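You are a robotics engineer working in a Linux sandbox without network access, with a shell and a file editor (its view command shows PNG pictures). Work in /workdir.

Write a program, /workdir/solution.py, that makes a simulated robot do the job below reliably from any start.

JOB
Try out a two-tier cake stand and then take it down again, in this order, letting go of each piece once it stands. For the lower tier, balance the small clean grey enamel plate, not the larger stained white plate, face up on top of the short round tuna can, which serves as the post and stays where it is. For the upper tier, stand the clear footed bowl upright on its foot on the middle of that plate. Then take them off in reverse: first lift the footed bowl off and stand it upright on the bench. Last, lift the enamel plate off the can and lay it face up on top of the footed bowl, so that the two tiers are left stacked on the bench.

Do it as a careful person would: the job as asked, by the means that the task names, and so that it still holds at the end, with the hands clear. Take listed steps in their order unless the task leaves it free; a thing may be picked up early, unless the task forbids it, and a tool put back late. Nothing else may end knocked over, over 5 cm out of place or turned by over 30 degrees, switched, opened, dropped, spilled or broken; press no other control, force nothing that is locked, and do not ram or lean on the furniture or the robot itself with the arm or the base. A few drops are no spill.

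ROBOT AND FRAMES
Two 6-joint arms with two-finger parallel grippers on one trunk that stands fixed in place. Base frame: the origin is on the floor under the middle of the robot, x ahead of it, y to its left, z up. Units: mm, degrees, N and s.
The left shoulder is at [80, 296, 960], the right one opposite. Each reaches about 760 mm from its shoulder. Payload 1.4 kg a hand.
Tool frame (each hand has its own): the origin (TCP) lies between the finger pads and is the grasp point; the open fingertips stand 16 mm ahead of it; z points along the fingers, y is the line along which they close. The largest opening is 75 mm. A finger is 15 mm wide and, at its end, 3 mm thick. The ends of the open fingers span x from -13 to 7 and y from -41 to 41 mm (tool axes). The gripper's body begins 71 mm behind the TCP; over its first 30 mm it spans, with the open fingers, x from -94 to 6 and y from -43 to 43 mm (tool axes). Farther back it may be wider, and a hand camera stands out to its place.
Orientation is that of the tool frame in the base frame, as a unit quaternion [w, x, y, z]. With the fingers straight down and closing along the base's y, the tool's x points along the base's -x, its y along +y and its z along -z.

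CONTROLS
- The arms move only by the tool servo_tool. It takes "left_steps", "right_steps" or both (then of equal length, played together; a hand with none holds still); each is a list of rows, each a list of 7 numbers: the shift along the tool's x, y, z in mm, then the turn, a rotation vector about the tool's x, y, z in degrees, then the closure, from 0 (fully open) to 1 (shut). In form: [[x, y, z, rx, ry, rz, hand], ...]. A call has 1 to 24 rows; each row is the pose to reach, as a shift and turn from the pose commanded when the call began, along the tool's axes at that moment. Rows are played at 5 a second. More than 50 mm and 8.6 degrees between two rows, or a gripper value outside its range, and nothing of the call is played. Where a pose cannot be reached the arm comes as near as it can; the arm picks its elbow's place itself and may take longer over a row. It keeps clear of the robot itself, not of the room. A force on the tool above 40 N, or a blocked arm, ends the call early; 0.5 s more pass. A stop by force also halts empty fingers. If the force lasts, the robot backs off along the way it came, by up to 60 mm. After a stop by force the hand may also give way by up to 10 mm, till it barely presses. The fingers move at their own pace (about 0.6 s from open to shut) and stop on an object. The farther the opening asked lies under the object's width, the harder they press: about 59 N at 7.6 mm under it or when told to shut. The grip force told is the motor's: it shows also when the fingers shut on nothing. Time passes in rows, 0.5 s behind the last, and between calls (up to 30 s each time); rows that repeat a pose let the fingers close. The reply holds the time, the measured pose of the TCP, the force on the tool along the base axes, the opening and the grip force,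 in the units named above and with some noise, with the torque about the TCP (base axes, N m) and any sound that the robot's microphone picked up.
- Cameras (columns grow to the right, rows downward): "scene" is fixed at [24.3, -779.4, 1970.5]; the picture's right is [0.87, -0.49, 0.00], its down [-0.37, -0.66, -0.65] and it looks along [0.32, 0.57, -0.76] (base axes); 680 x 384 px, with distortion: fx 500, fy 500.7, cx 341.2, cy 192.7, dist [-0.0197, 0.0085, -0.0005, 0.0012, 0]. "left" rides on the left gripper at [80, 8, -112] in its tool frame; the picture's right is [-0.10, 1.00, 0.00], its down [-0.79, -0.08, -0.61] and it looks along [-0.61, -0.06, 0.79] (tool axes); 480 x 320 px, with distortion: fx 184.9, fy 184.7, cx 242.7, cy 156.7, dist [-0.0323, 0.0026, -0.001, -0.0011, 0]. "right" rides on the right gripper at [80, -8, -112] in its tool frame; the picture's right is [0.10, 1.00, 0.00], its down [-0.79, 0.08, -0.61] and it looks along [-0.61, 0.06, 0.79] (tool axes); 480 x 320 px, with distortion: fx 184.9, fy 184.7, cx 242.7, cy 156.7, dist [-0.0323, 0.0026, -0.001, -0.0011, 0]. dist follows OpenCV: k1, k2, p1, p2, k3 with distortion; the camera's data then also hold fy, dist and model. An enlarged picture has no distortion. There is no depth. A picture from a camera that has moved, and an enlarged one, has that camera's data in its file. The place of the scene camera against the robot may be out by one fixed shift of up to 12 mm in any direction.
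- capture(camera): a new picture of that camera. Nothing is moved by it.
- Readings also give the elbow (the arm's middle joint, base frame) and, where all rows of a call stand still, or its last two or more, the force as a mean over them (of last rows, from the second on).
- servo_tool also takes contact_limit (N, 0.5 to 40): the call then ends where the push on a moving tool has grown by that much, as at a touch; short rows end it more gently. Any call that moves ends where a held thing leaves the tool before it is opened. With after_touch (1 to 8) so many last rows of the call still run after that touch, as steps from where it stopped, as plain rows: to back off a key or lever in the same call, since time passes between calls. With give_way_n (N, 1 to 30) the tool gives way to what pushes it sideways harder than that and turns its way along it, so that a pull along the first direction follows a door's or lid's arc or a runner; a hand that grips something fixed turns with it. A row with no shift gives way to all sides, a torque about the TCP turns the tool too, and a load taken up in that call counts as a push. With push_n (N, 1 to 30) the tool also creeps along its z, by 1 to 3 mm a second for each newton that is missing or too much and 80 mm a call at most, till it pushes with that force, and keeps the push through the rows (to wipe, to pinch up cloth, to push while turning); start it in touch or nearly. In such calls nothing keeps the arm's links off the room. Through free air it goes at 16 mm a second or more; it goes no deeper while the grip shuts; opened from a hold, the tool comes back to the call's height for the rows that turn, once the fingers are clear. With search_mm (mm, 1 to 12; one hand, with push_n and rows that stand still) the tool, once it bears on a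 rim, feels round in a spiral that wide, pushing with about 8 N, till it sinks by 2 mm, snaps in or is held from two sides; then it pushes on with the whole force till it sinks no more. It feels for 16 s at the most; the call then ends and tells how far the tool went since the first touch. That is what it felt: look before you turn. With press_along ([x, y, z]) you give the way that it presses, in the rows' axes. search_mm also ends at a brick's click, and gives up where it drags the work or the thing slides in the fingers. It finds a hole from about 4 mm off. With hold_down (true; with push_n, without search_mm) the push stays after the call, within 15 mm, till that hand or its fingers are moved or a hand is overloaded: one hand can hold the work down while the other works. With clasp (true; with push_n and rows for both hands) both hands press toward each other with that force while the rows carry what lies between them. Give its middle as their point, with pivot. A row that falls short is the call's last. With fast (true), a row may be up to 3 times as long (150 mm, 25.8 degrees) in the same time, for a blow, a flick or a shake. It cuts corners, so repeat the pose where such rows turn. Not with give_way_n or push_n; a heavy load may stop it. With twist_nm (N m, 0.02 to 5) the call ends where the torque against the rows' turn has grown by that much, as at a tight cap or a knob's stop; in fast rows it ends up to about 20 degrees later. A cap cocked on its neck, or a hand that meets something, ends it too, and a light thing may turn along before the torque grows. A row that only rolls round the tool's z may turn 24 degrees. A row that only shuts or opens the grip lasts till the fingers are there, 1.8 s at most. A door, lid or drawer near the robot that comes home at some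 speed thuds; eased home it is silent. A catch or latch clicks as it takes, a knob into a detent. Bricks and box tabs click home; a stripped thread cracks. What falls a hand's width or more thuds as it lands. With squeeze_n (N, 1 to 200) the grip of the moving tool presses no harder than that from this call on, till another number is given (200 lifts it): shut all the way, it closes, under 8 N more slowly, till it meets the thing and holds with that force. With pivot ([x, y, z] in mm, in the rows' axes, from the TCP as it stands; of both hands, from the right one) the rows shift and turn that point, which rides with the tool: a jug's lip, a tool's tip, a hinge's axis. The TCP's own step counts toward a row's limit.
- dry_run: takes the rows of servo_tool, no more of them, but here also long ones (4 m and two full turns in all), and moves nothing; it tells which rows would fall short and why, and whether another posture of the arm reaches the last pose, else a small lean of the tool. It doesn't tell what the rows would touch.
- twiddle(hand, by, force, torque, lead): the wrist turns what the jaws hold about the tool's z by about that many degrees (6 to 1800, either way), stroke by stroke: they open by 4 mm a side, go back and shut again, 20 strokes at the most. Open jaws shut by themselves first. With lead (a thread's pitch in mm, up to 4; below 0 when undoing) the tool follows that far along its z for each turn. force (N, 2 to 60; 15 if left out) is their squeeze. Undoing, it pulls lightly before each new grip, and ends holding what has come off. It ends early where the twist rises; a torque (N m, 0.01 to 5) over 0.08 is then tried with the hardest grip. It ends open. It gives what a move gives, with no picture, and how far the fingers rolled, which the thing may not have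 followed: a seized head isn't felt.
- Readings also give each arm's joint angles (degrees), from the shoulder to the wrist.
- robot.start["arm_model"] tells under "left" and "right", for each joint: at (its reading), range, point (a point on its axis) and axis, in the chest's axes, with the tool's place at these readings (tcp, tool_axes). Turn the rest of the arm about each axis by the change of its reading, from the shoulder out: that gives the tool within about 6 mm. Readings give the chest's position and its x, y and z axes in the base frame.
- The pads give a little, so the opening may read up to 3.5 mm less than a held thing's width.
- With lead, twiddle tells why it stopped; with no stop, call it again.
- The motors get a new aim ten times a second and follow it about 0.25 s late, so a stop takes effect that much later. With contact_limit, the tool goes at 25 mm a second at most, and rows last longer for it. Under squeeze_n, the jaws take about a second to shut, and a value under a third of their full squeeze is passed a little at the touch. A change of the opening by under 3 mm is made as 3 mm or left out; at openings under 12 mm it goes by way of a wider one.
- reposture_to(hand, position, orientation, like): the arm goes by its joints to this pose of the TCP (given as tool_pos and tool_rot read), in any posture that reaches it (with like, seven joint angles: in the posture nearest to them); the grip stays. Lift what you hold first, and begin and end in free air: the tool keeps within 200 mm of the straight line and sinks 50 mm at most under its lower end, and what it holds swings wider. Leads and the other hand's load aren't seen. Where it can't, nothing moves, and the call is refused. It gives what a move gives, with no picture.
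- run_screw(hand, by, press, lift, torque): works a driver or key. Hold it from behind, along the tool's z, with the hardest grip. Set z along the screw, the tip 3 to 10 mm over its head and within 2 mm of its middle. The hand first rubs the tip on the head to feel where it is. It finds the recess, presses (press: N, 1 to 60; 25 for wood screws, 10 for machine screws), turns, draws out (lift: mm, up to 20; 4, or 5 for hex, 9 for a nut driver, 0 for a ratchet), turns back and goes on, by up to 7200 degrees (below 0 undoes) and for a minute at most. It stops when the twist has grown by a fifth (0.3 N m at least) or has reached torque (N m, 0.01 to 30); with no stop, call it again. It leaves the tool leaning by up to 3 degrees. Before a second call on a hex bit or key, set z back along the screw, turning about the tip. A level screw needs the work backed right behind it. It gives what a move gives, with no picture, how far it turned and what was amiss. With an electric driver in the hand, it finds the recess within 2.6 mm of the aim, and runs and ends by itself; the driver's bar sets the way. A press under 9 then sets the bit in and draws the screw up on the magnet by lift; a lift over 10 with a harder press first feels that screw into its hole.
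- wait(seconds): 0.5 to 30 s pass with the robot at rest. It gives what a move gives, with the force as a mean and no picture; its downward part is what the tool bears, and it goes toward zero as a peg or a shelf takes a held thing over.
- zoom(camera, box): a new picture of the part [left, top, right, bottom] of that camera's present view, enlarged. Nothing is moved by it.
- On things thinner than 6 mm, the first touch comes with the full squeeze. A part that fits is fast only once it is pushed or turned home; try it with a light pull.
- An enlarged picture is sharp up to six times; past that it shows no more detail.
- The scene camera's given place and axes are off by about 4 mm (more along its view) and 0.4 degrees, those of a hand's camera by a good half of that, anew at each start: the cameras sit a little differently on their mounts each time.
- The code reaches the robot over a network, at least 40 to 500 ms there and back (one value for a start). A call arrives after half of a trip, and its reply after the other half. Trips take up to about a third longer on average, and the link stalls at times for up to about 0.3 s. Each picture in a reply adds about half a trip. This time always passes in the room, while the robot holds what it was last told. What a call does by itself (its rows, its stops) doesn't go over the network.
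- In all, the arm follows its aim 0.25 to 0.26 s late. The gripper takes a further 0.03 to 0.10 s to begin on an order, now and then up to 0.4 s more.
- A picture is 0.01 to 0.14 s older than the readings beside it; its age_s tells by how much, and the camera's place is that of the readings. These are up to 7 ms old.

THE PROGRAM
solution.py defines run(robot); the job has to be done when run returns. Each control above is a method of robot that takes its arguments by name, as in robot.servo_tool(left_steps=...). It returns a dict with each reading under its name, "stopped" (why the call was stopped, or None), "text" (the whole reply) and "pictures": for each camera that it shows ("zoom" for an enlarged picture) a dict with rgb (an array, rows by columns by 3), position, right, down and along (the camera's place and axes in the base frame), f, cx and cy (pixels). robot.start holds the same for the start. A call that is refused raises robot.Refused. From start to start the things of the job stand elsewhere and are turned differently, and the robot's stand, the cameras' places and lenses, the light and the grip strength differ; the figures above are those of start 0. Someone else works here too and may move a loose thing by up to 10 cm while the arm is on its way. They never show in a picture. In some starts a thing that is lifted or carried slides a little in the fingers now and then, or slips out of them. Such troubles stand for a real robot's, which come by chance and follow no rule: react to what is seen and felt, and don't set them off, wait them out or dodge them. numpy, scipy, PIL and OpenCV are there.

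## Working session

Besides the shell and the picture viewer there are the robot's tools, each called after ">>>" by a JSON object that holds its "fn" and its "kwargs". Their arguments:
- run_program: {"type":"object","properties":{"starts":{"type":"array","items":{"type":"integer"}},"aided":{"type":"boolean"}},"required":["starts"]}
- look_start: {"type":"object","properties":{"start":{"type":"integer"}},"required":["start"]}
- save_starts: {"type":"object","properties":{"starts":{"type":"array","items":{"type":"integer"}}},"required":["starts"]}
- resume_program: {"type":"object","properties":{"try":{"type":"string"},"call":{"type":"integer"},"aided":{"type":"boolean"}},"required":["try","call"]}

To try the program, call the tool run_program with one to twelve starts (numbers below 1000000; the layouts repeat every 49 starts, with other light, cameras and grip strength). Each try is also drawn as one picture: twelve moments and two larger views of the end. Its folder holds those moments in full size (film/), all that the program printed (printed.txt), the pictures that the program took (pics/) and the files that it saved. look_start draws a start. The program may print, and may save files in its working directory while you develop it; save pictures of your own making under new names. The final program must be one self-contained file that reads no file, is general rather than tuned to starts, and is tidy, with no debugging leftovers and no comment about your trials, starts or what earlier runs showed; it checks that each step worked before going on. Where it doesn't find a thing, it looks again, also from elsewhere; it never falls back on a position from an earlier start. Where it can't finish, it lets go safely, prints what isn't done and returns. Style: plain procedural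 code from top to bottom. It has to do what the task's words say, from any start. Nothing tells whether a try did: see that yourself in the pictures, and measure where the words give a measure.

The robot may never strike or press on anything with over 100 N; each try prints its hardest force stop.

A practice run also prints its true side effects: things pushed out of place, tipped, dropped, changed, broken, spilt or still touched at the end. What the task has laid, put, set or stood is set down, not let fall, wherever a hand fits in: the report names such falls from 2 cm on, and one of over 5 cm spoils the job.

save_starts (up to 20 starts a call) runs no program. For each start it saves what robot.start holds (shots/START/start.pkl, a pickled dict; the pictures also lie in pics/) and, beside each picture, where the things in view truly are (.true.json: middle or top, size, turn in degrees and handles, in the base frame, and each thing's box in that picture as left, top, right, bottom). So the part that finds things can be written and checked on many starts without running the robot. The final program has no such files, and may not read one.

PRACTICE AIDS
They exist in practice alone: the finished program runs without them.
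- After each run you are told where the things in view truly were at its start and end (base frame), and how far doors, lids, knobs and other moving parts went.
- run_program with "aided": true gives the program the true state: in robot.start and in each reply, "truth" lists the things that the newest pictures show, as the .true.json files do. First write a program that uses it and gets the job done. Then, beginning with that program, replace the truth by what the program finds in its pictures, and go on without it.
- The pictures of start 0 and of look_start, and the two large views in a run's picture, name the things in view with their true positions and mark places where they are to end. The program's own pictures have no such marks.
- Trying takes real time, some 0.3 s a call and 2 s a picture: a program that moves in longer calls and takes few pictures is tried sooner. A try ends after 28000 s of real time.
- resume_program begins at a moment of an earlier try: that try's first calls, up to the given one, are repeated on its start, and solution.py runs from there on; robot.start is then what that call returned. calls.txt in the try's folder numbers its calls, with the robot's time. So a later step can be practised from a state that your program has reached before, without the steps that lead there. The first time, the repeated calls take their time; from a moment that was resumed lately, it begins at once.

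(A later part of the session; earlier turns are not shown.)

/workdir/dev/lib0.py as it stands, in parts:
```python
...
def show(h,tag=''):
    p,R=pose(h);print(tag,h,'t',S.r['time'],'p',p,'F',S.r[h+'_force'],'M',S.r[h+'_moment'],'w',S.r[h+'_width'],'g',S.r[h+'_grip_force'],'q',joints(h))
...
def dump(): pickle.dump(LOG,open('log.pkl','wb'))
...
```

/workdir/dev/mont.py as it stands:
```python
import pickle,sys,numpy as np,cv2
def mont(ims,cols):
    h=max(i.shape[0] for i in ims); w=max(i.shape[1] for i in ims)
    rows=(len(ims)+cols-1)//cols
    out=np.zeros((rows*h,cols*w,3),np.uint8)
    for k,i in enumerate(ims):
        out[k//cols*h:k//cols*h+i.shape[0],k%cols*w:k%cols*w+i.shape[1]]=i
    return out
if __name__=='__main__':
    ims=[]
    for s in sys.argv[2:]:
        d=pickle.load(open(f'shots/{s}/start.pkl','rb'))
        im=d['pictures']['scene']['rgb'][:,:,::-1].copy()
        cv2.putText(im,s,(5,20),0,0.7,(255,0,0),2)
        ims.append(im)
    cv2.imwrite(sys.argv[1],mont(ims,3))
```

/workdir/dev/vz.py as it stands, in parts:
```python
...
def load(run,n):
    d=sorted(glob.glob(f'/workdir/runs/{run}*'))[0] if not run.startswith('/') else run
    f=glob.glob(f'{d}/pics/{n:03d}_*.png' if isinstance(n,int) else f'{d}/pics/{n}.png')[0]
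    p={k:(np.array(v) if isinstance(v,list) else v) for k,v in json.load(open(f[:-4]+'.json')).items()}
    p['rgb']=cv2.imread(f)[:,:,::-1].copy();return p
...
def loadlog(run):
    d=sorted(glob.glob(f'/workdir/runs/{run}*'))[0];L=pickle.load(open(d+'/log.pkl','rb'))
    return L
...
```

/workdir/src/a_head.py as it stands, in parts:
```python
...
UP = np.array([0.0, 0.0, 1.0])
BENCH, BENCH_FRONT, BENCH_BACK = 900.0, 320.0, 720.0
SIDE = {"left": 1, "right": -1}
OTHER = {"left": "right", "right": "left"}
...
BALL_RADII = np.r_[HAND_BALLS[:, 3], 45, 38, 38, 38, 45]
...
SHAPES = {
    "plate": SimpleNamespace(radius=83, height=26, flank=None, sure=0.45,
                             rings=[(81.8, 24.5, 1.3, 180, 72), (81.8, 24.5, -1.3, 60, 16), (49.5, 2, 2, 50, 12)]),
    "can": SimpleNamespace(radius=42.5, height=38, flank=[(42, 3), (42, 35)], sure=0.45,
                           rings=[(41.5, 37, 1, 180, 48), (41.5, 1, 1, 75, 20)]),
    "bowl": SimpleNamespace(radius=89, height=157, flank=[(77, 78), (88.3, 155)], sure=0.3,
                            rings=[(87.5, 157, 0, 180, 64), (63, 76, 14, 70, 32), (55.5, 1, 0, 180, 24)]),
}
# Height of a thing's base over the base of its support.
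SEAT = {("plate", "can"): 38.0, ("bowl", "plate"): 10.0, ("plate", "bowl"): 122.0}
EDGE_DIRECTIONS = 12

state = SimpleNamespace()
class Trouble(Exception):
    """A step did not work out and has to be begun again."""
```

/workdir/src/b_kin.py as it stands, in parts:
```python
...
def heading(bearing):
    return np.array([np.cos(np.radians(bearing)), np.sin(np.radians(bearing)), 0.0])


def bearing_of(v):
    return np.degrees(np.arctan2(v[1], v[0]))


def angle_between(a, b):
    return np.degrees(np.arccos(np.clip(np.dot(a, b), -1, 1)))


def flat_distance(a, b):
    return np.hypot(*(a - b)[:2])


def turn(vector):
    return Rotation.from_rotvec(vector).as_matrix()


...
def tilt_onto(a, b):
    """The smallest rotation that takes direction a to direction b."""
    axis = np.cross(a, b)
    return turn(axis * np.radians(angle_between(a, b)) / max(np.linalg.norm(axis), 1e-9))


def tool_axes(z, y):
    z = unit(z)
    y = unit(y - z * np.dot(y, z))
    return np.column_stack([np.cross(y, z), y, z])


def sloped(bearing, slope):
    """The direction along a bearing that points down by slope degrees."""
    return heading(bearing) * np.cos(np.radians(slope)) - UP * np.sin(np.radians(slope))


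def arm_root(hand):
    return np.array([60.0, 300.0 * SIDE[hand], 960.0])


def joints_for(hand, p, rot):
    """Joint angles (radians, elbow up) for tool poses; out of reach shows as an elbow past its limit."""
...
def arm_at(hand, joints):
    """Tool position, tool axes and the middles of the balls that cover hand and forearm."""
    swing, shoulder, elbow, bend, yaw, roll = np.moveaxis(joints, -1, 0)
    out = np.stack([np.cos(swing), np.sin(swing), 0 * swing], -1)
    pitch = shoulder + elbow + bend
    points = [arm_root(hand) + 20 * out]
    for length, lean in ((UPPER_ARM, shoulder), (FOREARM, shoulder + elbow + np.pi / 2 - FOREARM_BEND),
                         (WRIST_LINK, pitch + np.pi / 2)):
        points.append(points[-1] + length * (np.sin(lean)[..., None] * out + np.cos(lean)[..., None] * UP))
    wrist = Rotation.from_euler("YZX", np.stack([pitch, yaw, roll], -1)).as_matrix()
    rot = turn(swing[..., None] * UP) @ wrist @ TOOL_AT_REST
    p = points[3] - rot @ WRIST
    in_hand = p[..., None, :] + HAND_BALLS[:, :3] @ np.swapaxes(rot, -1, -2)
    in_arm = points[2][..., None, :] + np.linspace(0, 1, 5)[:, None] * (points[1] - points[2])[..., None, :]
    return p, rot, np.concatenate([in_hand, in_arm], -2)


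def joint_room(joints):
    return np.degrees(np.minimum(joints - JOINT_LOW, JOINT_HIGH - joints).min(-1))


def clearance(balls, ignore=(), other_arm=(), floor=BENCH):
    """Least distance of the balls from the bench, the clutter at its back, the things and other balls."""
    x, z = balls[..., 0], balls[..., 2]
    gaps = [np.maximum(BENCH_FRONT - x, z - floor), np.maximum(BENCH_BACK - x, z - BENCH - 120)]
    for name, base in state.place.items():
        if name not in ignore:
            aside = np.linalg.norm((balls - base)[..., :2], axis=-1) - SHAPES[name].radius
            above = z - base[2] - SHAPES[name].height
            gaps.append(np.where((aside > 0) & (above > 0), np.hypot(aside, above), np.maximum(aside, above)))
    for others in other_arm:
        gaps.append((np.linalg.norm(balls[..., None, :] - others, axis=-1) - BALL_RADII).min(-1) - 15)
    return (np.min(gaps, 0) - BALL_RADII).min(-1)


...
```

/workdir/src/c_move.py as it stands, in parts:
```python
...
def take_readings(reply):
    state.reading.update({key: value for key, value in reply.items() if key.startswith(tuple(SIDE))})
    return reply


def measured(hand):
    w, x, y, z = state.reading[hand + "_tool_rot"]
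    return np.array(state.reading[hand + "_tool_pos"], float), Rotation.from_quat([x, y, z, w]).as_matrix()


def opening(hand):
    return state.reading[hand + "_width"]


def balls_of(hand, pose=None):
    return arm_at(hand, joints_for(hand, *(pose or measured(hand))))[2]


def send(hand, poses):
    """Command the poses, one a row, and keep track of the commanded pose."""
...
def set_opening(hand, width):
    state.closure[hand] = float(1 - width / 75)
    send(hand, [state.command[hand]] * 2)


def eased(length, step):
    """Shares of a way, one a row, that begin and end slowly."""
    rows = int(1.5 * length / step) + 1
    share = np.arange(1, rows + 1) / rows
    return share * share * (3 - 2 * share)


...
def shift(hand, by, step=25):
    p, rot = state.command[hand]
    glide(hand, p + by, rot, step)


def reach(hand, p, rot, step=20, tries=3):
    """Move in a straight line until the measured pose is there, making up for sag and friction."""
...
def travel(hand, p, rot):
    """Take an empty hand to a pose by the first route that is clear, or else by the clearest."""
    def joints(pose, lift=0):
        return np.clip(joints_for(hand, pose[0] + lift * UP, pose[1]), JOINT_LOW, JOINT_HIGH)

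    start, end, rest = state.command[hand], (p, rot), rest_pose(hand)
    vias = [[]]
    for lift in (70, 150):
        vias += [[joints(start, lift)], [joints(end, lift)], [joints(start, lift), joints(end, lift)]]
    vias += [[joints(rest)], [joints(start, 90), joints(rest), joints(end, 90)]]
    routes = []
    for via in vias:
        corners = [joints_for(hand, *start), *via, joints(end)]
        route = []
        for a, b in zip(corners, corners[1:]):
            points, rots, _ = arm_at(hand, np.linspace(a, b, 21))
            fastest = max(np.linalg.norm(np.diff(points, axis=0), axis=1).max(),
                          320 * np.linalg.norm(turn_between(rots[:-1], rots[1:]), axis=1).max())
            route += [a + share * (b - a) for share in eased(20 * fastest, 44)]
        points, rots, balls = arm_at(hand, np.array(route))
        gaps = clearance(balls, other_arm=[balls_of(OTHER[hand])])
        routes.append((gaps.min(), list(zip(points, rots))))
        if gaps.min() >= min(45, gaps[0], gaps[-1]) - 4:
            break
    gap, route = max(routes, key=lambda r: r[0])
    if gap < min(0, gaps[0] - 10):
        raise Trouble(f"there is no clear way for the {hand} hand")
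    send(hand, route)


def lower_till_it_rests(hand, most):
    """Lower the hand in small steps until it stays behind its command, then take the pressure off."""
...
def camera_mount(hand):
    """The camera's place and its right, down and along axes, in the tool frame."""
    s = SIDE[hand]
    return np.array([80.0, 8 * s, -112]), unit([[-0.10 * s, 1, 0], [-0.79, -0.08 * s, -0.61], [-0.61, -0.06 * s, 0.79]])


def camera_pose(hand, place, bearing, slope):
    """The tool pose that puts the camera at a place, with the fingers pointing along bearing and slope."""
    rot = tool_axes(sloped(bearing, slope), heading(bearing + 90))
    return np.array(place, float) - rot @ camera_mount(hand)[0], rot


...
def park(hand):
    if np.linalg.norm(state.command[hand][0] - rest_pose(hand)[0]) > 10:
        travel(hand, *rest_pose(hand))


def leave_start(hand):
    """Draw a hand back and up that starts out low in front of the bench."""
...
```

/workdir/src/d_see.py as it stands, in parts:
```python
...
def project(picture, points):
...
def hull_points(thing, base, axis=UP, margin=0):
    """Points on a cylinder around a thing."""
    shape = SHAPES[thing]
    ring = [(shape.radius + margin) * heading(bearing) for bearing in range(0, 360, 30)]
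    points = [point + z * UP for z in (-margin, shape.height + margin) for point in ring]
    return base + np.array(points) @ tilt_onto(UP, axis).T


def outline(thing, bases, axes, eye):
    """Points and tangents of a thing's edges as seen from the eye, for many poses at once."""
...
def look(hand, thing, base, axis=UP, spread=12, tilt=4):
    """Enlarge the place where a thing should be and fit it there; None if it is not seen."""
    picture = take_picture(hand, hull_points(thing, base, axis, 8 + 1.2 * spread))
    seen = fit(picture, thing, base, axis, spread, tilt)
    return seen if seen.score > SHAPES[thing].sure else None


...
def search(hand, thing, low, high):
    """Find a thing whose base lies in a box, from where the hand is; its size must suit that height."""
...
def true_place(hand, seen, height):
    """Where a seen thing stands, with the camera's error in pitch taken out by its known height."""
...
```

```bash
cd /workdir && python - <<'E'
import re
s=open('src/b_kin.py').read()
old=s[s.index('def clearance('):]
new='''def standing(*but):
    """The things and their places, but for the named ones."""
    return [(thing, base) for thing, base in state.place.items() if thing not in but]


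def clearance(balls, things, other_arm=(), floor=BENCH):
    """Least distance of the balls from the bench, the clutter at its back, some things and other balls."""
    x, z = balls[..., 0], balls[..., 2]
    gaps = [np.maximum(BENCH_FRONT - x, z - floor), np.maximum(BENCH_BACK - x, z - BENCH - 120)]
    for thing, base in things:
        aside = np.linalg.norm((balls - base)[..., :2], axis=-1) - SHAPES[thing].radius
        above = z - base[2] - SHAPES[thing].height
        gaps.append(np.where((aside > 0) & (above > 0), np.hypot(aside, above), np.maximum(aside, above)))
    for others in other_arm:
        gaps.append((np.linalg.norm(balls[..., None, :] - others, axis=-1) - BALL_RADII).min(-1) - 15)
    return (np.min(gaps, 0) - BALL_RADII).min(-1)


def ease(hand, poses, *obstacles):
    """For each pose: 1 if it is well inside the joints' range and clear of all else, below 0 if impossible."""
    joints = joints_for(hand, np.array([p for p, _ in poses]), np.array([rot for _, rot in poses]))
    room = np.minimum(joint_room(joints) / 14, (clearance(arm_at(hand, joints)[2], *obstacles) - 5) / 45)
    return np.minimum(room, 1)


'''
open('src/b_kin.py','w').write(s.replace(old,new))
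s=open('src/c_move.py').read()
s=s.replace("gaps = clearance(balls, other_arm=[balls_of(OTHER[hand])])","gaps = clearance(balls, standing(), [balls_of(OTHER[hand])])")
open('src/c_move.py','w').write(s)
E
cat > src/e_plan.py <<'E'
# ---------------------------------------------------------------- planning

def grip_poses(thing, base, grip, bearing):
    """Tool poses at an upright thing: pinching its rim, just clear of the rim, and back for a look."""
    ahead = heading(bearing)
    if thing == "plate":
        rot = tool_axes(sloped(bearing, grip.slope), grip.side * UP)
        pinch = base - 79 * ahead + 23.5 * UP
        places = [pinch, pinch - 38 * rot[:, 2], pinch - 45 * ahead + 90 * UP]
    else:
        out = bearing + 90 * grip.side
        wall, slope = sloped(out, -82), np.radians(grip.slope)
        rot = tool_axes(ahead * np.cos(slope) - wall * np.sin(slope), grip.side * sloped(out, 8))
        pinch = base + 87.3 * heading(out) + 157 * UP - 20 * wall + 8 * ahead
        places = [pinch, pinch + 48 * wall, pinch + 48 * wall - 70 * ahead + 50 * UP]
    return [(p, rot) for p in places]


def carry_height(thing, start, goal):
    """The height of a thing's base at which it clears all that stands along its way."""
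    way = np.linspace(start, goal, 20)
    tops = [base[2] + SHAPES[other].height for other, base in standing(thing)
            if min(flat_distance(base, point) for point in way) < SHAPES[other].radius + SHAPES[thing].radius - 15]
    return max([start[2], goal[2], *tops]) + 28


def carry_way(thing, start, goal, bearings):
    """Places of a thing's base, with the bearing of the grip, from over its start to over its goal."""
    height = carry_height(thing, start, goal)
    return [(np.r_[point[:2], height], bearing)
            for point, bearing in zip(np.linspace(start, goal, 6), np.linspace(*bearings, 6))]


def bearing_merits(hand, thing, base, grip, height):
    """For each of BEARINGS, how well the hand can take or leave a thing at a place."""
    poses = []
    for bearing in BEARINGS:
        poses += grip_poses(thing, base, grip, bearing) + grip_poses(thing, np.r_[base[:2], height], grip, bearing)[:1]
    things = [(other, place) for other, place in standing(thing) if flat_distance(place, base) > 60]
    merits = ease(hand, poses, things, (), BENCH - 50).reshape(len(BEARINGS), -1).min(1)
    return merits - 0.002 * np.abs(BEARINGS - bearing_of(base - arm_root(hand)))


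def plan_move(thing, goal):
    """Choose the hand, its grip and the bearings for taking a thing and for leaving it at a goal."""
    start = state.place[thing]
    height = carry_height(thing, start, goal)
    plans = []
    for hand in SIDE:
        for side in (1, -1):
            for slope in SHAPES[thing].slopes:
                grip = SimpleNamespace(side=side, slope=slope)
                take, leave = np.meshgrid(bearing_merits(hand, thing, start, grip, height),
                                          bearing_merits(hand, thing, goal, grip, height), indexing="ij")
                merit = np.minimum(take, leave) + 0.2 * (take + leave) - 0.001 * np.abs(BEARINGS[:, None] - BEARINGS)
                bearings = BEARINGS[list(np.unravel_index(np.argmax(merit), merit.shape))]
                way = carry_way(thing, start, goal, bearings)
                poses = [grip_poses(thing, base, grip, bearing)[0] for base, bearing in way]
                worst = ease(hand, poses, [], (), BENCH - 50).min()
                if min(worst, np.minimum(take, leave).max()) > -0.15:
                    merit = merit.max() + 0.2 * worst - 0.015 * (SHAPES[thing].slopes[0] - slope)
                    plans.append(SimpleNamespace(merit=merit, hand=hand, grip=grip, bearings=bearings, way=way,
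                                                 thing=thing, goal=goal))
    if not plans:
        raise Trouble(f"no hand can take the {thing} to its place")
    return max(plans, key=lambda plan: plan.merit)


def aimed_pose(hand, target, bearing, slope, distance, roll, aside):
    """The tool pose whose camera sees a target from a direction, in the part of the picture free of fingers."""
    ray = sloped(bearing, slope)
    rot = turn(np.radians(roll) * ray) @ tool_axes(ray, heading(bearing + 90)) @ turn(np.radians([aside, 0, 0]))
    rot = rot @ turn(np.radians([0, 14, 0]))
    return target - distance * ray - rot @ camera_mount(hand)[0], rot


def plan_watch(hand, target, things, busy_poses):
    """A pose from which a hand's camera has a free view of a target while the other hand works there."""
    busy = [balls_of(OTHER[hand], pose) for pose in busy_poses]
    views = np.array([(bearing, slope, distance, roll, aside) for bearing in range(-120, 121, 15)
                      for slope in (26, 36) for distance in (300, 360, 430) for roll in (-80, -40, 0, 40, 80)
                      for aside in (-15, 15)], float)
    poses = [aimed_pose(hand, target, *view) for view in views]
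    rays = np.array([sloped(*view[:2]) for view in views])
    blockers = [(ball, radius + 45) for ball, radius in zip(busy[-1], BALL_RADII) if flat_distance(ball, target) > 120]
    blockers += [(base + 0.6 * SHAPES[thing].height * UP, SHAPES[thing].radius + 30)
                 for thing, base in standing() if flat_distance(base, target) > 120 and thing == "bowl"]
    free = np.ones(len(views))
    for middle, radius in blockers:
        along = np.clip(rays @ (target - middle), 0, views[:, 2])
        free = np.minimum(free, (np.linalg.norm(target - along[:, None] * rays - middle, axis=1) - radius) / 60)
    eases = ease(hand, poses, things, busy)
    merits = np.minimum(eases, 2 * eases - 0.4) + 0.6 * free - 0.003 * views[:, 2] - 0.001 * np.abs(views[:, 3])
    best = np.argmax(np.where(eases > 0, merits, -np.inf))
    if eases[best] <= 0:
        raise Trouble(f"the {hand} hand has nowhere to watch from")
    return poses[best]


E
cat > src/f_job.py <<'E'
# ---------------------------------------------------------------- the steps of a move

def locate(thing, heights):
    """Look for a thing that stands at one of some heights, from one place after another."""
    first = "right" if thing == "bowl" else "left"
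    low, high = np.array([BENCH_FRONT + 20, -560, min(heights)]), np.array([BENCH_BACK - 30, 520, max(heights)])
    for place, bearing, slope in (([150, 230, 1190], -5, 53), ([220, 360, 1210], -20, 56), ([220, 150, 1210], 10, 56)):
        for hand in (first, OTHER[first]):
            pose = camera_pose(hand, np.multiply(place, [1, SIDE[hand], 1]), bearing * SIDE[hand], slope)
            go_to(hand, pose)
            seen = search(hand, thing, low, high)
            if seen:
                state.place[thing] = true_place(hand, seen, min(heights, key=lambda height: abs(height - seen.height)))
                return
    raise Trouble(f"the {thing} is nowhere to be seen")


def go_to(hand, pose):
    """Take an empty hand to a pose, after the other one has made room if need be."""
    if np.linalg.norm(state.command[hand][0] - pose[0]) > 3:
        if clearance(balls_of(hand, pose), [], [balls_of(OTHER[hand])], 0) < 40:
            park(OTHER[hand])
        travel(hand, *pose)


def sight(hand, thing):
    """Find a thing at or near its known place from where the hand is, and note where it is."""
    place = state.place[thing]
    seen = search(hand, thing, place - [130, 130, 0], place + [130, 130, 0])
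    if not seen:
        raise Trouble(f"the {thing} is not where it was")
    state.place[thing] = true_place(hand, seen, place[2])
    return seen


def pinch_pose(plan, seen, stand_off):
    """The reading that puts the hand at a seen thing; the thing's axis shows how the hand truly leans."""
    level = tilt_onto(seen.axis, UP)
    here = measured(plan.hand)[0]
    p, rot = grip_poses(plan.thing, here + level @ (seen.base - here), plan.grip, plan.bearings[0])[stand_off]
    return p, level.T @ rot


def take(plan):
    """Pinch a thing by its rim and lift it."""
    hand, thing = plan.hand, plan.thing
    planned = state.place[thing]
    go_to(hand, grip_poses(thing, planned, plan.grip, plan.bearings[0])[2])
    set_opening(hand, SHAPES[thing].opening)
    seen = sight(hand, thing)
    if flat_distance(state.place[thing], planned) > 60:
        raise Trouble(f"the {thing} has been moved")
    if np.linalg.norm(pinch_pose(plan, seen, 2)[0] - measured(hand)[0]) > 15:
        reach(hand, *pinch_pose(plan, seen, 2), tries=1)
        seen = sight(hand, thing)
    pinch, near = pinch_pose(plan, seen, 0), pinch_pose(plan, seen, 1)
    reach(hand, *near)
    look(hand, thing, seen.base, seen.axis, 6, 2)
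    reach(hand, *pinch, step=12)
    set_opening(hand, 0)
    if not holds(hand):
        set_opening(hand, SHAPES[thing].opening)
        reach(hand, *near, tries=1)
        raise Trouble(f"the {hand} hand missed the {thing}")
    plan.lever = measured(hand)[1].T @ (grip_poses(thing, np.zeros(3), plan.grip, plan.bearings[0])[0][0] * -1)
    state.held = plan


def holds(hand):
    return 1.0 < opening(hand) < 10


def held_base(plan):
    """Where the base of the held thing should be by the hand's reading."""
    p, rot = measured(plan.hand)
    return p + rot @ plan.lever


def carry(plan, goal):
    """Lift the held thing over what stands in the way and take it over a goal."""
    hand, thing = plan.hand, plan.thing
    start = held_base(plan)
    height = carry_height(thing, state.place[thing], goal) - state.place[thing][2] + start[2]
    shift(hand, (height - start[2] + 5) * UP, 15)
    p, rot = state.command[hand]
    lever, swing = rot @ plan.lever, np.radians(plan.bearings[1] - plan.bearings[0])
    way = np.r_[(goal - p - lever)[:2], 0]
    shares = eased(np.linalg.norm(way) + 150 * abs(swing), 28)
    send(hand, [(p + lever + s * way - turn(s * swing * UP) @ lever, turn(s * swing * UP) @ rot) for s in shares])
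    if not holds(hand):
        raise Trouble(f"the {thing} slipped out")


def correct(plan, by, tilt):
    """Shift the held thing, and tilt it about its base."""
    p, rot = measured(plan.hand)
    lever = rot @ plan.lever
    reach(plan.hand, p + by + lever - tilt @ lever, tilt @ rot, step=10, tries=2)


def watch(plan, support, below, height):
    """Offset and axis of the moved thing, about a height over its support, as the watching camera sees them."""
    watcher = OTHER[plan.hand]
    base = below.base + height * below.axis
    around = np.vstack([hull_points(support, below.base, below.axis, 8), hull_points(plan.thing, base, below.axis, 25)])
    picture = take_picture(watcher, around)
    above = fit(picture, plan.thing, base, below.axis, 16, 6)
    again = fit(picture, support, below.base, below.axis, 3, 1)
    if above.score < SHAPES[plan.thing].sure:
        raise Trouble(f"the {plan.thing} is not to be seen over the {support}")
    level = tilt_onto(below.axis, UP)
    return level @ (above.base - below.base), level @ above.axis


def align(plan, support, below, height, now):
    """Bring the held thing level and right over its support, at a height over the support's base."""
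    for _ in range(5):
        offset, axis = watch(plan, support, below, now)
        error = height * UP - offset
        if np.linalg.norm(error[:2]) < 3 and abs(error[2]) < 4 and angle_between(axis, UP) < 2:
            return
        correct(plan, error, tilt_onto(axis, UP))
        now = height


def let_go(plan):
    """Open the fingers and draw the hand back from the thing."""
    hand, thing = plan.hand, plan.thing
    pinch, near, far = [p for p, _ in grip_poses(thing, np.zeros(3), plan.grip, plan.bearings[1])]
    p, rot = measured(hand)
    set_opening(hand, SHAPES[thing].opening)
    state.held = None
    reach(hand, p, rot, tries=1)
    shift(hand, near - pinch, 12)
    shift(hand, 0.5 * (far - near))


def post_watcher(plan, support):
    """Put the other hand where it can watch the thing come down on its support."""
    thing, watcher = plan.thing, OTHER[plan.hand]
    busy = grip_poses(thing, state.place[thing], plan.grip, plan.bearings[0])
    busy += [grip_poses(thing, base, plan.grip, bearing)[0] for base, bearing in plan.way]
    busy += grip_poses(thing, plan.goal, plan.grip, plan.bearings[1])[::-1]
    target = (state.place[support] + plan.goal + (SHAPES[thing].height + 20) * UP) / 2
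    go_to(watcher, plan_watch(watcher, target, standing() + [(thing, base) for base, _ in plan.way], busy))
    set_opening(watcher, 6)


def stack(thing, support):
    seat = SEAT[thing, support]
    plan = plan_move(thing, state.place[support] + seat * UP)
    post_watcher(plan, support)
    take(plan)
    below = sight(OTHER[plan.hand], support)
    carry(plan, state.place[support] + seat * UP)
    hover = carry_height(thing, state.place[thing], plan.goal) - state.place[support][2]
    align(plan, support, below, hover, hover)
    align(plan, support, below, seat + 8, hover)
    lower_till_it_rests(plan.hand, 20)
    watch(plan, support, below, seat)
    let_go(plan)
    offset, axis = watch(plan, support, below, seat)
    state.place[thing] = state.place[support] + np.r_[offset[:2], seat]


def stand_on_bench(thing, goal):
    plan = plan_move(thing, goal)
    park(OTHER[plan.hand])
    take(plan)
    carry(plan, goal)
    shift(plan.hand, (BENCH + 12 - held_base(plan)[2]) * UP, 15)
    lower_till_it_rests(plan.hand, 30)
    let_go(plan)
    state.place[thing] = goal


def begin(robot):
    state.robot, state.reading, state.place, state.held = robot, {}, {}, None
    take_readings(robot.start)
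    state.command = {hand: measured(hand) for hand in SIDE}
    state.closure = {hand: 0.92 for hand in SIDE}
    state.lens = {hand: {key: robot.start["pictures"][hand][key] for key in ("f", "fy", "cx", "cy", "dist")}
                  for hand in SIDE}
    for hand in SIDE:
        leave_start(hand)


def run(robot):
    begin(robot)
    for thing in ("plate", "can", "bowl"):
        locate(thing, [BENCH])
    spot = state.place["bowl"]
    stack("plate", "can")
    stack("bowl", "plate")
    stand_on_bench("bowl", spot)
    for hand in SIDE:
        park(hand)
E
python - <<'E'
s=open('/workdir/src/a_head.py').read()
s=s.replace('''"plate": SimpleNamespace(radius=83, height=26, flank=None, sure=0.45,''','''"plate": SimpleNamespace(radius=83, height=26, flank=None, sure=0.45, slopes=[22], opening=26,''')
s=s.replace('''flank=[(77, 78), (88.3, 155)], sure=0.3,
''','''flank=[(77, 78), (88.3, 155)], sure=0.3,
                            slopes=[50, 40, 30, 22], opening=45,
''')
s=s.replace("EDGE_DIRECTIONS = 12","EDGE_DIRECTIONS = 12\nBEARINGS = np.arange(-110, 111, 5.0)")
open('/workdir/src/a_head.py','w').write(s)
E
cat > dev/wrap.py <<'E'


# ======================= DEV WRAPPER
import pickle, traceback, time as _time
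LOG=[]; TRUTH={}
NAMES={'enamel plate':'plate','can of tuna':'can','footed trifle bowl':'bowl'}
np.set_printoptions(precision=1,suppress=True,linewidth=220)
class _Spy:
    def __init__(s,r): s._r=r; s.start=r.start; s.Refused=r.Refused; s.n=0; s.note(r.start)
    def note(s,rep):
        s.fresh={NAMES[t['name']]:t for t in rep.get('truth',[]) or [] if t['name'] in NAMES}; TRUTH.update(s.fresh); s.time=rep.get('time')
    def __getattr__(s,k):
        f=getattr(s._r,k)
        def g(**kw):
            rep=f(**kw); s.n+=1; s.note(rep)
            LOG.append(dict(kind='call',n=s.n,name=k,r={a:b for a,b in rep.items() if a not in('pictures','text','truth')},cmd=dict(getattr(state,'command',{})),closure=dict(getattr(state,'closure',{}))))
            if rep.get('stopped'): print('   [%d] STOPPED'%s.n,rep['stopped'])
            if 'sound' in rep and rep['sound']: print('   [%d] sound'%s.n,rep['sound'])
            return rep
        return g
_take_picture=take_picture
def take_picture(hand,*a,**k):
    p=_take_picture(hand,*a,**k); p['n']=state.robot.n
    LOG.append(dict(kind='pic',n=p['n'],hand=hand,pic={a:b for a,b in p.items() if a!='edges'},truth=dict(state.robot.fresh),reading=dict(state.reading),stage=list(STAGE)))
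    return p
_fit=fit
def fit(picture,thing,*a,**k):
    s=_fit(picture,thing,*a,**k)
    LOG.append(dict(kind='fit',n=picture['n'],thing=thing,base=s.base,axis=s.axis,score=s.score,args=a))
    return s
STAGE=[]
def _tr(n):
    t=TRUTH.get(n)
    return '' if not t else '%s c%s t%s z%s'%(n,np.array(t['centre']),t['tilt'],t['foot_top_z'][0])
def _trace(name,show):
    f=globals().get(name)
    if f is None: return
    def g(*a,**k):
        STAGE.append(name)
        try:
            out=f(*a,**k)
        except Trouble as e:
            if not getattr(e,'told',0): e.told=1; print('[%d] TROUBLE in'%state.robot.n,'/'.join(STAGE),':',e)
            raise
        finally: STAGE.pop()
        t=show(out,*a,**k)
        if t: print('[%d]'%state.robot.n,name,t)
        return out
    globals()[name]=g
def _rel(a,b):
    if a in state.robot.fresh and b in TRUTH:
        A,B=TRUTH[a],TRUTH[b]; return 'TRUE %s tilt %s'%(np.r_[np.subtract(A['centre'],B['centre'])[:2],A['foot_top_z'][0]-B['foot_top_z'][0]],A['tilt'])
    return ''
def _lastfits(k): return ' '.join('%s %.2f'%(e['thing'],e['score']) for e in [e for e in LOG if e['kind']=='fit'][-k:])
_trace('locate',lambda o,t,*a:'%s %s | %s | %s'%(t,state.place[t],_lastfits(1),_tr(t)))
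_trace('sight',lambda o,h,t,*a:'%s %s %s lean %.1f h %.0f| %.2f | %s'%(h,t,state.place[t],angle_between(o.axis,UP),o.height,o.score,_tr(t)))
_trace('plan_move',lambda o,*a,**k:'%s %s side %d slope %d bearings %s merit %.2f'%(o.thing,o.hand,o.grip.side,o.grip.slope,o.bearings,o.merit))
_trace('plan_watch',lambda o,h,*a:'%s %s'%(h,o[0]))
_trace('take',lambda o,p,*a:'w %.1f'%opening(p.hand))
_trace('carry',lambda o,p,*a:'w %.1f'%opening(p.hand))
_trace('watch',lambda o,p,s,*a,**k:'%s tilt %.1f | %s | %s'%(o[0],angle_between(o[1],UP),_lastfits(2),_rel(p.thing,s)))
_trace('lower_till_it_rests',lambda o,h,*a:'z %.1f cmd %.1f'%(measured(h)[0][2],state.command[h][0][2]))
for _n in ('let_go','stack','stand_on_bench','align','post_watcher','travel','recover','nest','press'): _trace(_n,lambda *a,**k:None)
_run=run
def run(robot):
    try: _run(_Spy(robot))
    except Exception: traceback.print_exc(file=__import__('sys').stdout)
    finally:
        print('calls',state.robot.n,'time',state.robot.time,'cpu %.0f'%_time.process_time())
        pickle.dump(LOG,open('log.pkl','wb'))
E
cat > build.sh <<'E'
#!/bin/sh
cd /workdir
cat src/[a-z]_*.py > src/all.py
if [ "$1" = final ]; then cp src/all.py solution.py; else cat src/all.py dev/wrap.py $1 > solution.py; fi
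python -c "import ast;ast.parse(open('solution.py').read())" && wc -l src/all.py
E
chmod +x build.sh; ./build.sh
cat > dev/plans.py <<'E'
import sys,json,glob,time
sys.path.insert(0,'/workdir/src')
from all import *
np.set_printoptions(precision=0,suppress=True,linewidth=200)
N={'enamel plate':'plate','can of tuna':'can','footed trifle bowl':'bowl'}
def layout(s):
    out={}
    for f in glob.glob(f'/workdir/shots/{s}/**/*.true.json',recursive=True):
        d=json.load(open(f)); d=d['things'] if isinstance(d,dict) else d
        for t in d:
            if t['name'] in N: out[N[t['name']]]=np.r_[t['centre'][:2],900.]
    return out
if __name__=='__main__':
  for s in map(int,sys.argv[1:]) if sys.argv[1:] else range(49):
    state.place=layout(s); spot=state.place['bowl']; line=f'{s:2d}'
    for thing,support in (('plate','can'),('bowl','plate'),('bowl',None),('plate','bowl')):
        goal=state.place[support]+SEAT[thing,support]*UP if support else spot
        try:
            p=plan_move(thing,goal); line+=f' | {p.hand[0]} {p.grip.side:2d} {p.grip.slope} {p.bearings} {p.merit:.2f}'
        except Trouble as e: line+=' | NONE'
        state.place[thing]=goal
    print(line)
E
ls shots/0 shots/0/pics; time python dev/plans.py
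```

```text
800 src/all.py
shots/0:
pics
start.pkl

shots/0/pics:
000_left.json
000_left.png
000_left.true.json
000_right.json
000_right.png
000_right.true.json
000_scene.json
000_scene.png
000_scene.true.json
 0 | l -1 22 [-30. -30.] 1.55 | r  1 40 [ 5. 35.] 1.41 | r  1 40 [35.  5.] 1.41 | l  1 22 [-40. -55.] 1.58
 1 | l -1 22 [-15. -25.] 1.56 | r -1 40 [5. 5.] 1.40 | r -1 40 [5. 5.] 1.40 | l  1 22 [-35. -50.] 1.58
 2 | l -1 22 [ -5. -20.] 1.56 | r -1 22 [15. 40.] 1.14 | r -1 22 [40. 15.] 1.14 | l -1 22 [-25. -40.] 1.57
 3 | l -1 22 [-35. -35.] 1.55 | r  1 40 [ 5. 35.] 1.41 | r  1 40 [35.  5.] 1.41 | l  1 22 [-40. -50.] 1.59
 4 | l -1 22 [-35. -35.] 1.55 | r  1 40 [ 0. 35.] 1.41 | r  1 40 [35.  0.] 1.41 | l -1 22 [-45. -45.] 1.58
 5 | l -1 22 [-20. -25.] 1.55 | r  1 40 [ 5. 40.] 1.41 | r  1 40 [40.  5.] 1.41 | l  1 22 [-40. -50.] 1.59
 6 | l -1 22 [-35. -35.] 1.55 | r  1 40 [ 5. 25.] 1.42 | r  1 40 [25.  5.] 1.42 | l  1 22 [-45. -55.] 1.58
 7 | l -1 22 [-40. -40.] 1.54 | r -1 40 [10. 10.] 1.40 | r -1 40 [10. 10.] 1.40 | l  1 22 [-35. -55.] 1.58
 8 | l -1 22 [-10. -10.] 1.56 | r -1 22 [15. 40.] 1.14 | r -1 22 [40. 15.] 1.14 | l  1 22 [-20. -45.] 1.57
 9 | r -1 22 [20.  0.] 1.47 | r -1 30 [25. 35.] 1.28 | r -1 30 [35. 25.] 1.28 | l  1 22 [-30. -45.] 1.57
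10 | l -1 22 [-10. -15.] 1.57 | l  1 30 [-25. -25.] 1.26 | l  1 30 [-25. -25.] 1.26 | l  1 22 [-25. -40.] 1.58
11 | l -1 22 [-25. -35.] 1.56 | r  1 40 [ 0. 30.] 1.41 | r  1 40 [30.  0.] 1.41 | l  1 22 [-50. -55.] 1.59
12 | l -1 22 [-30. -30.] 1.56 | r -1 30 [15. 15.] 1.26 | r -1 30 [15. 15.] 1.26 | l  1 22 [-30. -50.] 1.57
13 | l -1 22 [-40. -40.] 1.56 | r  1 40 [ 0. 20.] 1.42 | r  1 40 [20.  0.] 1.42 | l  1 22 [-45. -55.] 1.59
14 | l -1 22 [-25. -25.] 1.55 | r -1 40 [ 5. 40.] 1.41 | r -1 40 [40.  5.] 1.41 | l  1 22 [-35. -55.] 1.58
15 | r -1 22 [40. 35.] 1.56 | r  1 40 [10. 40.] 1.42 | r  1 40 [40. 10.] 1.42 | l  1 22 [-40. -50.] 1.58
16 | l -1 22 [-30. -30.] 1.54 | r -1 40 [15. 25.] 1.43 | r -1 40 [25. 15.] 1.43 | l  1 22 [-40. -50.] 1.58
17 | l -1 22 [-40. -40.] 1.55 | r  1 40 [10. 35.] 1.42 | r  1 40 [35. 10.] 1.42 | l  1 22 [-40. -55.] 1.58
18 | l -1 22 [-35. -35.] 1.55 | r  1 40 [ 0. 35.] 1.41 | r  1 40 [35.  0.] 1.41 | l  1 22 [-40. -55.] 1.58
19 | l -1 22 [-35. -40.] 1.57 | r  1 40 [-15.  15.] 1.41 | r  1 40 [ 15. -15.] 1.41 | r -1 22 [ 5. -5.] 1.56
20 | l -1 22 [-45. -45.] 1.56 | r -1 40 [ 5. 20.] 1.43 | r -1 40 [20.  5.] 1.43 | l  1 22 [-40. -60.] 1.58
21 | r -1 22 [50. 35.] 1.58 | r -1 40 [ 0. 25.] 1.40 | r -1 40 [25.  0.] 1.40 | r  1 22 [30. -5.] 1.56
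22 | l -1 22 [-25. -25.] 1.55 | r -1 40 [20. 20.] 1.41 | r -1 40 [20. 20.] 1.41 | l  1 22 [-35. -50.] 1.58
23 | l  1 22 [  0. -20.] 1.58 | r -1 22 [25. 30.] 1.15 | r -1 22 [30. 25.] 1.15 | l  1 22 [-20. -45.] 1.57
24 | l -1 22 [-25. -25.] 1.54 | r  1 40 [15. 35.] 1.42 | r  1 40 [35. 15.] 1.42 | l  1 22 [-40. -50.] 1.58
25 | l -1 22 [-35. -35.] 1.56 | r -1 40 [ 0. 20.] 1.42 | r -1 40 [20.  0.] 1.42 | l  1 22 [-40. -55.] 1.58
26 | l -1 22 [-25. -40.] 1.58 | r -1 40 [-20. -20.] 1.38 | r -1 40 [-20. -20.] 1.38 | r -1 22 [-10. -10.] 1.56
27 | l -1 22 [-35. -35.] 1.55 | r -1 40 [15. 15.] 1.40 | r -1 40 [15. 15.] 1.40 | l  1 22 [-35. -50.] 1.58
28 | l -1 22 [-20. -20.] 1.57 | r -1 30 [15. 30.] 1.27 | r -1 30 [30. 15.] 1.27 | l  1 22 [-30. -50.] 1.58
29 | l -1 22 [-25. -25.] 1.55 | r -1 40 [20. 20.] 1.41 | r -1 40 [20. 20.] 1.41 | l  1 22 [-35. -50.] 1.58
30 | l -1 22 [-30. -30.] 1.54 | r  1 40 [10. 30.] 1.43 | r  1 40 [30. 10.] 1.43 | l  1 22 [-40. -55.] 1.58
31 | l -1 22 [-35. -35.] 1.55 | r -1 40 [10. 25.] 1.42 | r -1 40 [25. 10.] 1.42 | l  1 22 [-40. -50.] 1.58
32 | l -1 22 [-35. -35.] 1.55 | r  1 40 [-5. 25.] 1.41 | r  1 40 [25. -5.] 1.41 | l  1 22 [-50. -60.] 1.59
33 | r  1 22 [50. 35.] 1.58 | r -1 40 [5. 5.] 1.38 | r -1 40 [5. 5.] 1.38 | l  1 22 [-35. -55.] 1.57
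34 | l -1 22 [-30. -40.] 1.58 | r  1 40 [-5. 25.] 1.41 | r  1 40 [25. -5.] 1.41 | r  1 22 [25. -5.] 1.56
35 | l -1 22 [  0. -10.] 1.57 | l  1 22 [-30. -25.] 1.14 | l  1 22 [-25. -30.] 1.14 | l  1 22 [-20. -45.] 1.57
36 | l -1 22 [-10. -25.] 1.55 | r -1 30 [25. 40.] 1.27 | r -1 30 [40. 25.] 1.27 | l  1 22 [-25. -40.] 1.58
37 | l -1 22 [-35. -35.] 1.56 | r  1 40 [ 5. 30.] 1.42 | r  1 40 [30.  5.] 1.42 | l  1 22 [-50. -50.] 1.59
38 | l -1 22 [-40. -40.] 1.55 | r -1 40 [ 5. 20.] 1.42 | r -1 40 [20.  5.] 1.42 | l  1 22 [-45. -50.] 1.58
39 | r -1 22 [40. 25.] 1.56 | r  1 40 [ 0. 30.] 1.42 | r  1 40 [30.  0.] 1.42 | l  1 22 [-45. -55.] 1.59
40 | l -1 22 [-35. -35.] 1.56 | r -1 40 [15. 15.] 1.42 | r -1 40 [15. 15.] 1.42 | l  1 22 [-40. -55.] 1.58
41 | l -1 22 [-10. -35.] 1.55 | r  1 40 [10. 30.] 1.43 | r  1 40 [30. 10.] 1.43 | l  1 22 [-40. -50.] 1.58
42 | l -1 22 [-20. -20.] 1.55 | r -1 40 [20. 20.] 1.40 | r -1 40 [20. 20.] 1.40 | l  1 22 [-30. -40.] 1.58
43 | l -1 22 [-25. -25.] 1.57 | r  1 40 [ 0. 35.] 1.41 | r  1 40 [35.  0.] 1.41 | l  1 22 [-35. -55.] 1.58
44 | l -1 22 [-40. -40.] 1.54 | r  1 40 [15. 35.] 1.43 | r  1 40 [35. 15.] 1.43 | l  1 22 [-35. -50.] 1.58
45 | l -1 22 [-35. -35.] 1.55 | r -1 40 [15. 30.] 1.42 | r -1 40 [30. 15.] 1.42 | l  1 22 [-35. -50.] 1.58
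46 | r  1 22 [45. 35.] 1.58 | r -1 22 [10. 30.] 1.14 | r -1 22 [30. 10.] 1.14 | l  1 22 [-25. -50.] 1.57
47 | l -1 22 [-25. -25.] 1.54 | l  1 22 [-40. -25.] 1.15 | l  1 22 [-25. -40.] 1.15 | l  1 22 [-20. -45.] 1.57
48 | l -1 22 [-35. -35.] 1.57 | r -1 40 [15. 15.] 1.42 | r -1 40 [15. 15.] 1.42 | l  1 22 [-40. -50.] 1.58
real	0m29.791s
user	0m29.368s
sys	0m0.162s
```

>>> {"fn": "run_program", "kwargs": {"starts": [0], "aided": true}}

```text
start 0: the program ran to its end; ended at 81 s after 55 calls; force stops 0; side effects: tuna can was pushed out of place; picture: runs/025_start0/film.png
truly, at the start (base frame, mm): enamel plate middle [454.0, 226.0, 913.0], turned -85.0 degrees; can of tuna middle [429.0, -18.0, 919.0], turned -30.0 degrees; footed trifle bowl middle [465.0, -284.0, 978.0], turned -39.0 degrees; tiled bench top [760.0, 20.0, 900.0], turned -90.0 degrees; cutlery drawer middle [586.0, -305.0, 746.0], slid to 0.1 (shut 0.0, open 380.0); towel drawer middle [586.0, 345.0, 746.0], slid to 0.0 (shut 0.0, open 380.0); mug middle [700.0, 320.0, 947.0], turned -120.0 degrees; mug middle [710.0, -280.0, 947.0], turned 110.0 degrees; cereal bowl middle [720.0, 100.0, 934.0], turned -90.0 degrees
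truly, at the end (base frame, mm): enamel plate middle [442.0, -7.0, 933.0], turned -72.0 degrees; can of tuna middle [423.0, -84.0, 919.0], turned -35.0 degrees; footed trifle bowl middle [465.0, -284.0, 978.0], turned -39.0 degrees; tiled bench top [760.0, 20.0, 900.0], turned -90.0 degrees; cereal bowl middle [720.0, 100.0, 934.0], turned -90.0 degrees; teaspoon middle [720.0, -100.0, 907.0], turned -5.0 degrees; mug middle [710.0, -280.0, 947.0], turned 110.0 degrees
truly, parts that move: cutlery drawer slides from 0 (shut) to 380 (open) mm: 0.1 at the start, 0.1 to 0.1 on the way, 0.1 at the end; towel drawer slides from 0 (shut) to 380 (open) mm: 0 at the start, 0 to 0 on the way, 0 at the end; toaster browning dial turns from 0 (shut) to 250 (open) degrees: 100 at the start, 100 to 100 on the way, 100 at the end
[9] locate plate [464.4 237.  900. ] | plate 0.68 | plate c[454. 226. 913.] t0 z900.0
[11] locate can [479.2 -37.7 900. ] | can 0.61 | can c[429. -18. 919.] t0 z900.0
[14] locate bowl [ 471.1 -287.3  900. ] | bowl 0.44 | bowl c[ 465. -284.  978.] t0 z900.0
[14] plan_move plate left side -1 slope 22 bearings [-30. -30.] merit 1.55
[14] plan_watch right [ 369.2  -89.8 1087.7]
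[20] sight left plate [466.  226.8 900. ] lean 2.1 h 893| 0.64 | plate c[454. 226. 913.] t0 z900.0
[23] sight left plate [465.  225.5 900. ] lean 2.1 h 892| 0.65 | plate c[454. 226. 913.] t0 z900.0
[30] take w 3.9
[32] sight right can [439.6  -1.4 900. ] lean 1.0 h 889| 0.65 | can c[429. -18. 919.] t0 z900.0
[34] carry w 3.8
[35] watch [-0.2 21.6 39.7] tilt 6.4 | plate 0.64 can 0.17 | TRUE [12. 95. 23.] tilt 6
[38] watch [-0.3 -2.  65. ] tilt 0.2 | plate 0.61 can 0.11 | TRUE [11. 71. 60.] tilt 0
[39] watch [-0.3 -2.  64.9] tilt 0.2 | plate 0.61 can 0.12 | TRUE [11. 71. 60.] tilt 0
[41] watch [-1.2 -1.  45.5] tilt 0.2 | plate 0.63 can 0.20 | TRUE [10. 72. 41.] tilt 0
[49] lower_till_it_rests z 958.5 cmd 955.7
[50] watch [ 4.6 -5.  41.9] tilt 3.7 | plate 0.62 can 0.21 | TRUE [14. 68. 30.] tilt 4
[55] TROUBLE in stack/watch : the plate is not to be seen over the can
Traceback (most recent call last):
  File "solution.py", line 866, in run
    try: _run(_Spy(robot))
         ~~~~^^^^^^^^^^^^^
  File "solution.py", line 796, in run
    stack("plate", "can")
    ~~~~~^^^^^^^^^^^^^^^^
  File "solution.py", line 841, in g
    out=f(*a,**k)
  File "solution.py", line 765, in stack
    offset, axis = watch(plan, support, below, seat)
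                   ~~~~~^^^^^^^^^^^^^^^^^^^^^^^^^^^^
  File "solution.py", line 841, in g
    out=f(*a,**k)
  File "solution.py", line 713, in watch
    raise Trouble(f"the {plan.thing} is not to be seen over the {support}")
<run_path>.Trouble: the plate is not to be seen over the can
calls 55 time None cpu 25
```

```bash
cd /workdir
cat > dev/ov.py <<'E'
import sys,pickle,glob
sys.path.insert(0,'/workdir/src');sys.path.insert(0,'/workdir/dev')
from all import *
from mont import mont
def load(run):
    return pickle.load(open(sorted(glob.glob(f'/workdir/runs/{run}*'))[0]+'/log.pkl','rb'))
def draw(pic,fits,scale=1,label=''):
    im=cv2.resize(pic['rgb'][:,:,::-1].copy(),None,fx=scale,fy=scale,interpolation=cv2.INTER_CUBIC)
    for thing,base,axis,col in fits:
        pts,_=outline(thing,base[None],axis[None],pic['position']);u,v=project(pic,pts[0])
        for a,b in zip(u,v): cv2.circle(im,(int((a+.5)*scale*16-8),int((b+.5)*scale*16-8)),12,col,-1,cv2.LINE_AA,4)
    k=np.argmax([pic['down'][2]*-1,pic['right'][2]*-1,pic['down'][2],pic['right'][2]])
    im=np.ascontiguousarray(np.rot90(im,[0,-1,2,1][k]))
    cv2.putText(im,label,(3,14),0,0.5,(255,0,0),1,cv2.LINE_AA)
    return im
COL={'plate':(0,0,255),'can':(0,200,0),'bowl':(255,0,0)}
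if __name__=='__main__':
    L=load(sys.argv[1]); args=sys.argv[2:]; scale=1; cols=3; bare=False
    while args and not args[0].isdigit():
        a=args.pop(0)
        if a[0]=='s': scale=float(a[1:])
        if a[0]=='c': cols=int(a[1:])
        if a=='bare': bare=True
    ims=[]
    for e in L:
        if e['kind']=='pic' and (not args or str(e['n']) in args):
            fs=[f for f in L if f['kind']=='fit' and f['n']==e['n']]
            best={}
            for f in fs:
                if f['thing'] not in best or f['score']>best[f['thing']]['score']: best[f['thing']]=f
            ims.append(draw(e['pic'],[] if bare else [(f['thing'],f['base'],f['axis'],COL[f['thing']]) for f in best.values()],scale,f"{e['n']} {e['hand']} "+' '.join('%.2f'%f['score'] for f in best.values())))
    cv2.imwrite('/workdir/view/z.png',mont(ims,cols))
E
python dev/ov.py 025 s0.8 c4 8 9 10 11 14 23 26 31 32 35 38 41; cat runs/025_start0/calls.txt | cut -c1-110 | sed -n 1,60p
```

```text
1 1.4 s servo_tool
2 3.0 s servo_tool
3 4.5 s servo_tool
4 6.1 s servo_tool
5 8.5 s servo_tool
6 8.6 s capture
7 11.3 s zoom
8 12.1 s zoom
9 12.8 s zoom
10 13.6 s capture
11 15.8 s zoom
12 19.0 s servo_tool
13 19.1 s capture
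14 23.0 s zoom
15 27.0 s servo_tool
16 28.2 s servo_tool
17 32.6 s servo_tool
18 34.0 s servo_tool
19 34.1 s capture
20 36.2 s zoom
21 38.1 s servo_tool
22 38.2 s capture
23 40.3 s zoom
24 42.9 s servo_tool
25 43.9 s servo_tool
26 44.0 s zoom
27 46.5 s servo_tool
28 47.5 s servo_tool
29 48.5 s servo_tool
30 50.0 s servo_tool
31 50.1 s capture
32 51.9 s zoom
33 54.9 s servo_tool
34 58.1 s servo_tool
35 58.2 s zoom
36 60.9 s servo_tool
37 62.0 s servo_tool
38 62.1 s zoom
39 63.1 s zoom
40 65.4 s servo_tool
41 65.5 s zoom
42 67.4 s servo_tool
43 68.4 s servo_tool
44 69.4 s servo_tool
45 70.4 s servo_tool
46 71.4 s servo_tool
47 72.4 s servo_tool
48 73.5 s servo_tool
49 74.5 s servo_tool
50 74.6 s zoom
51 76.9 s servo_tool
52 77.9 s servo_tool
53 79.7 s servo_tool
54 81.1 s servo_tool
55 81.2 s zoom
```

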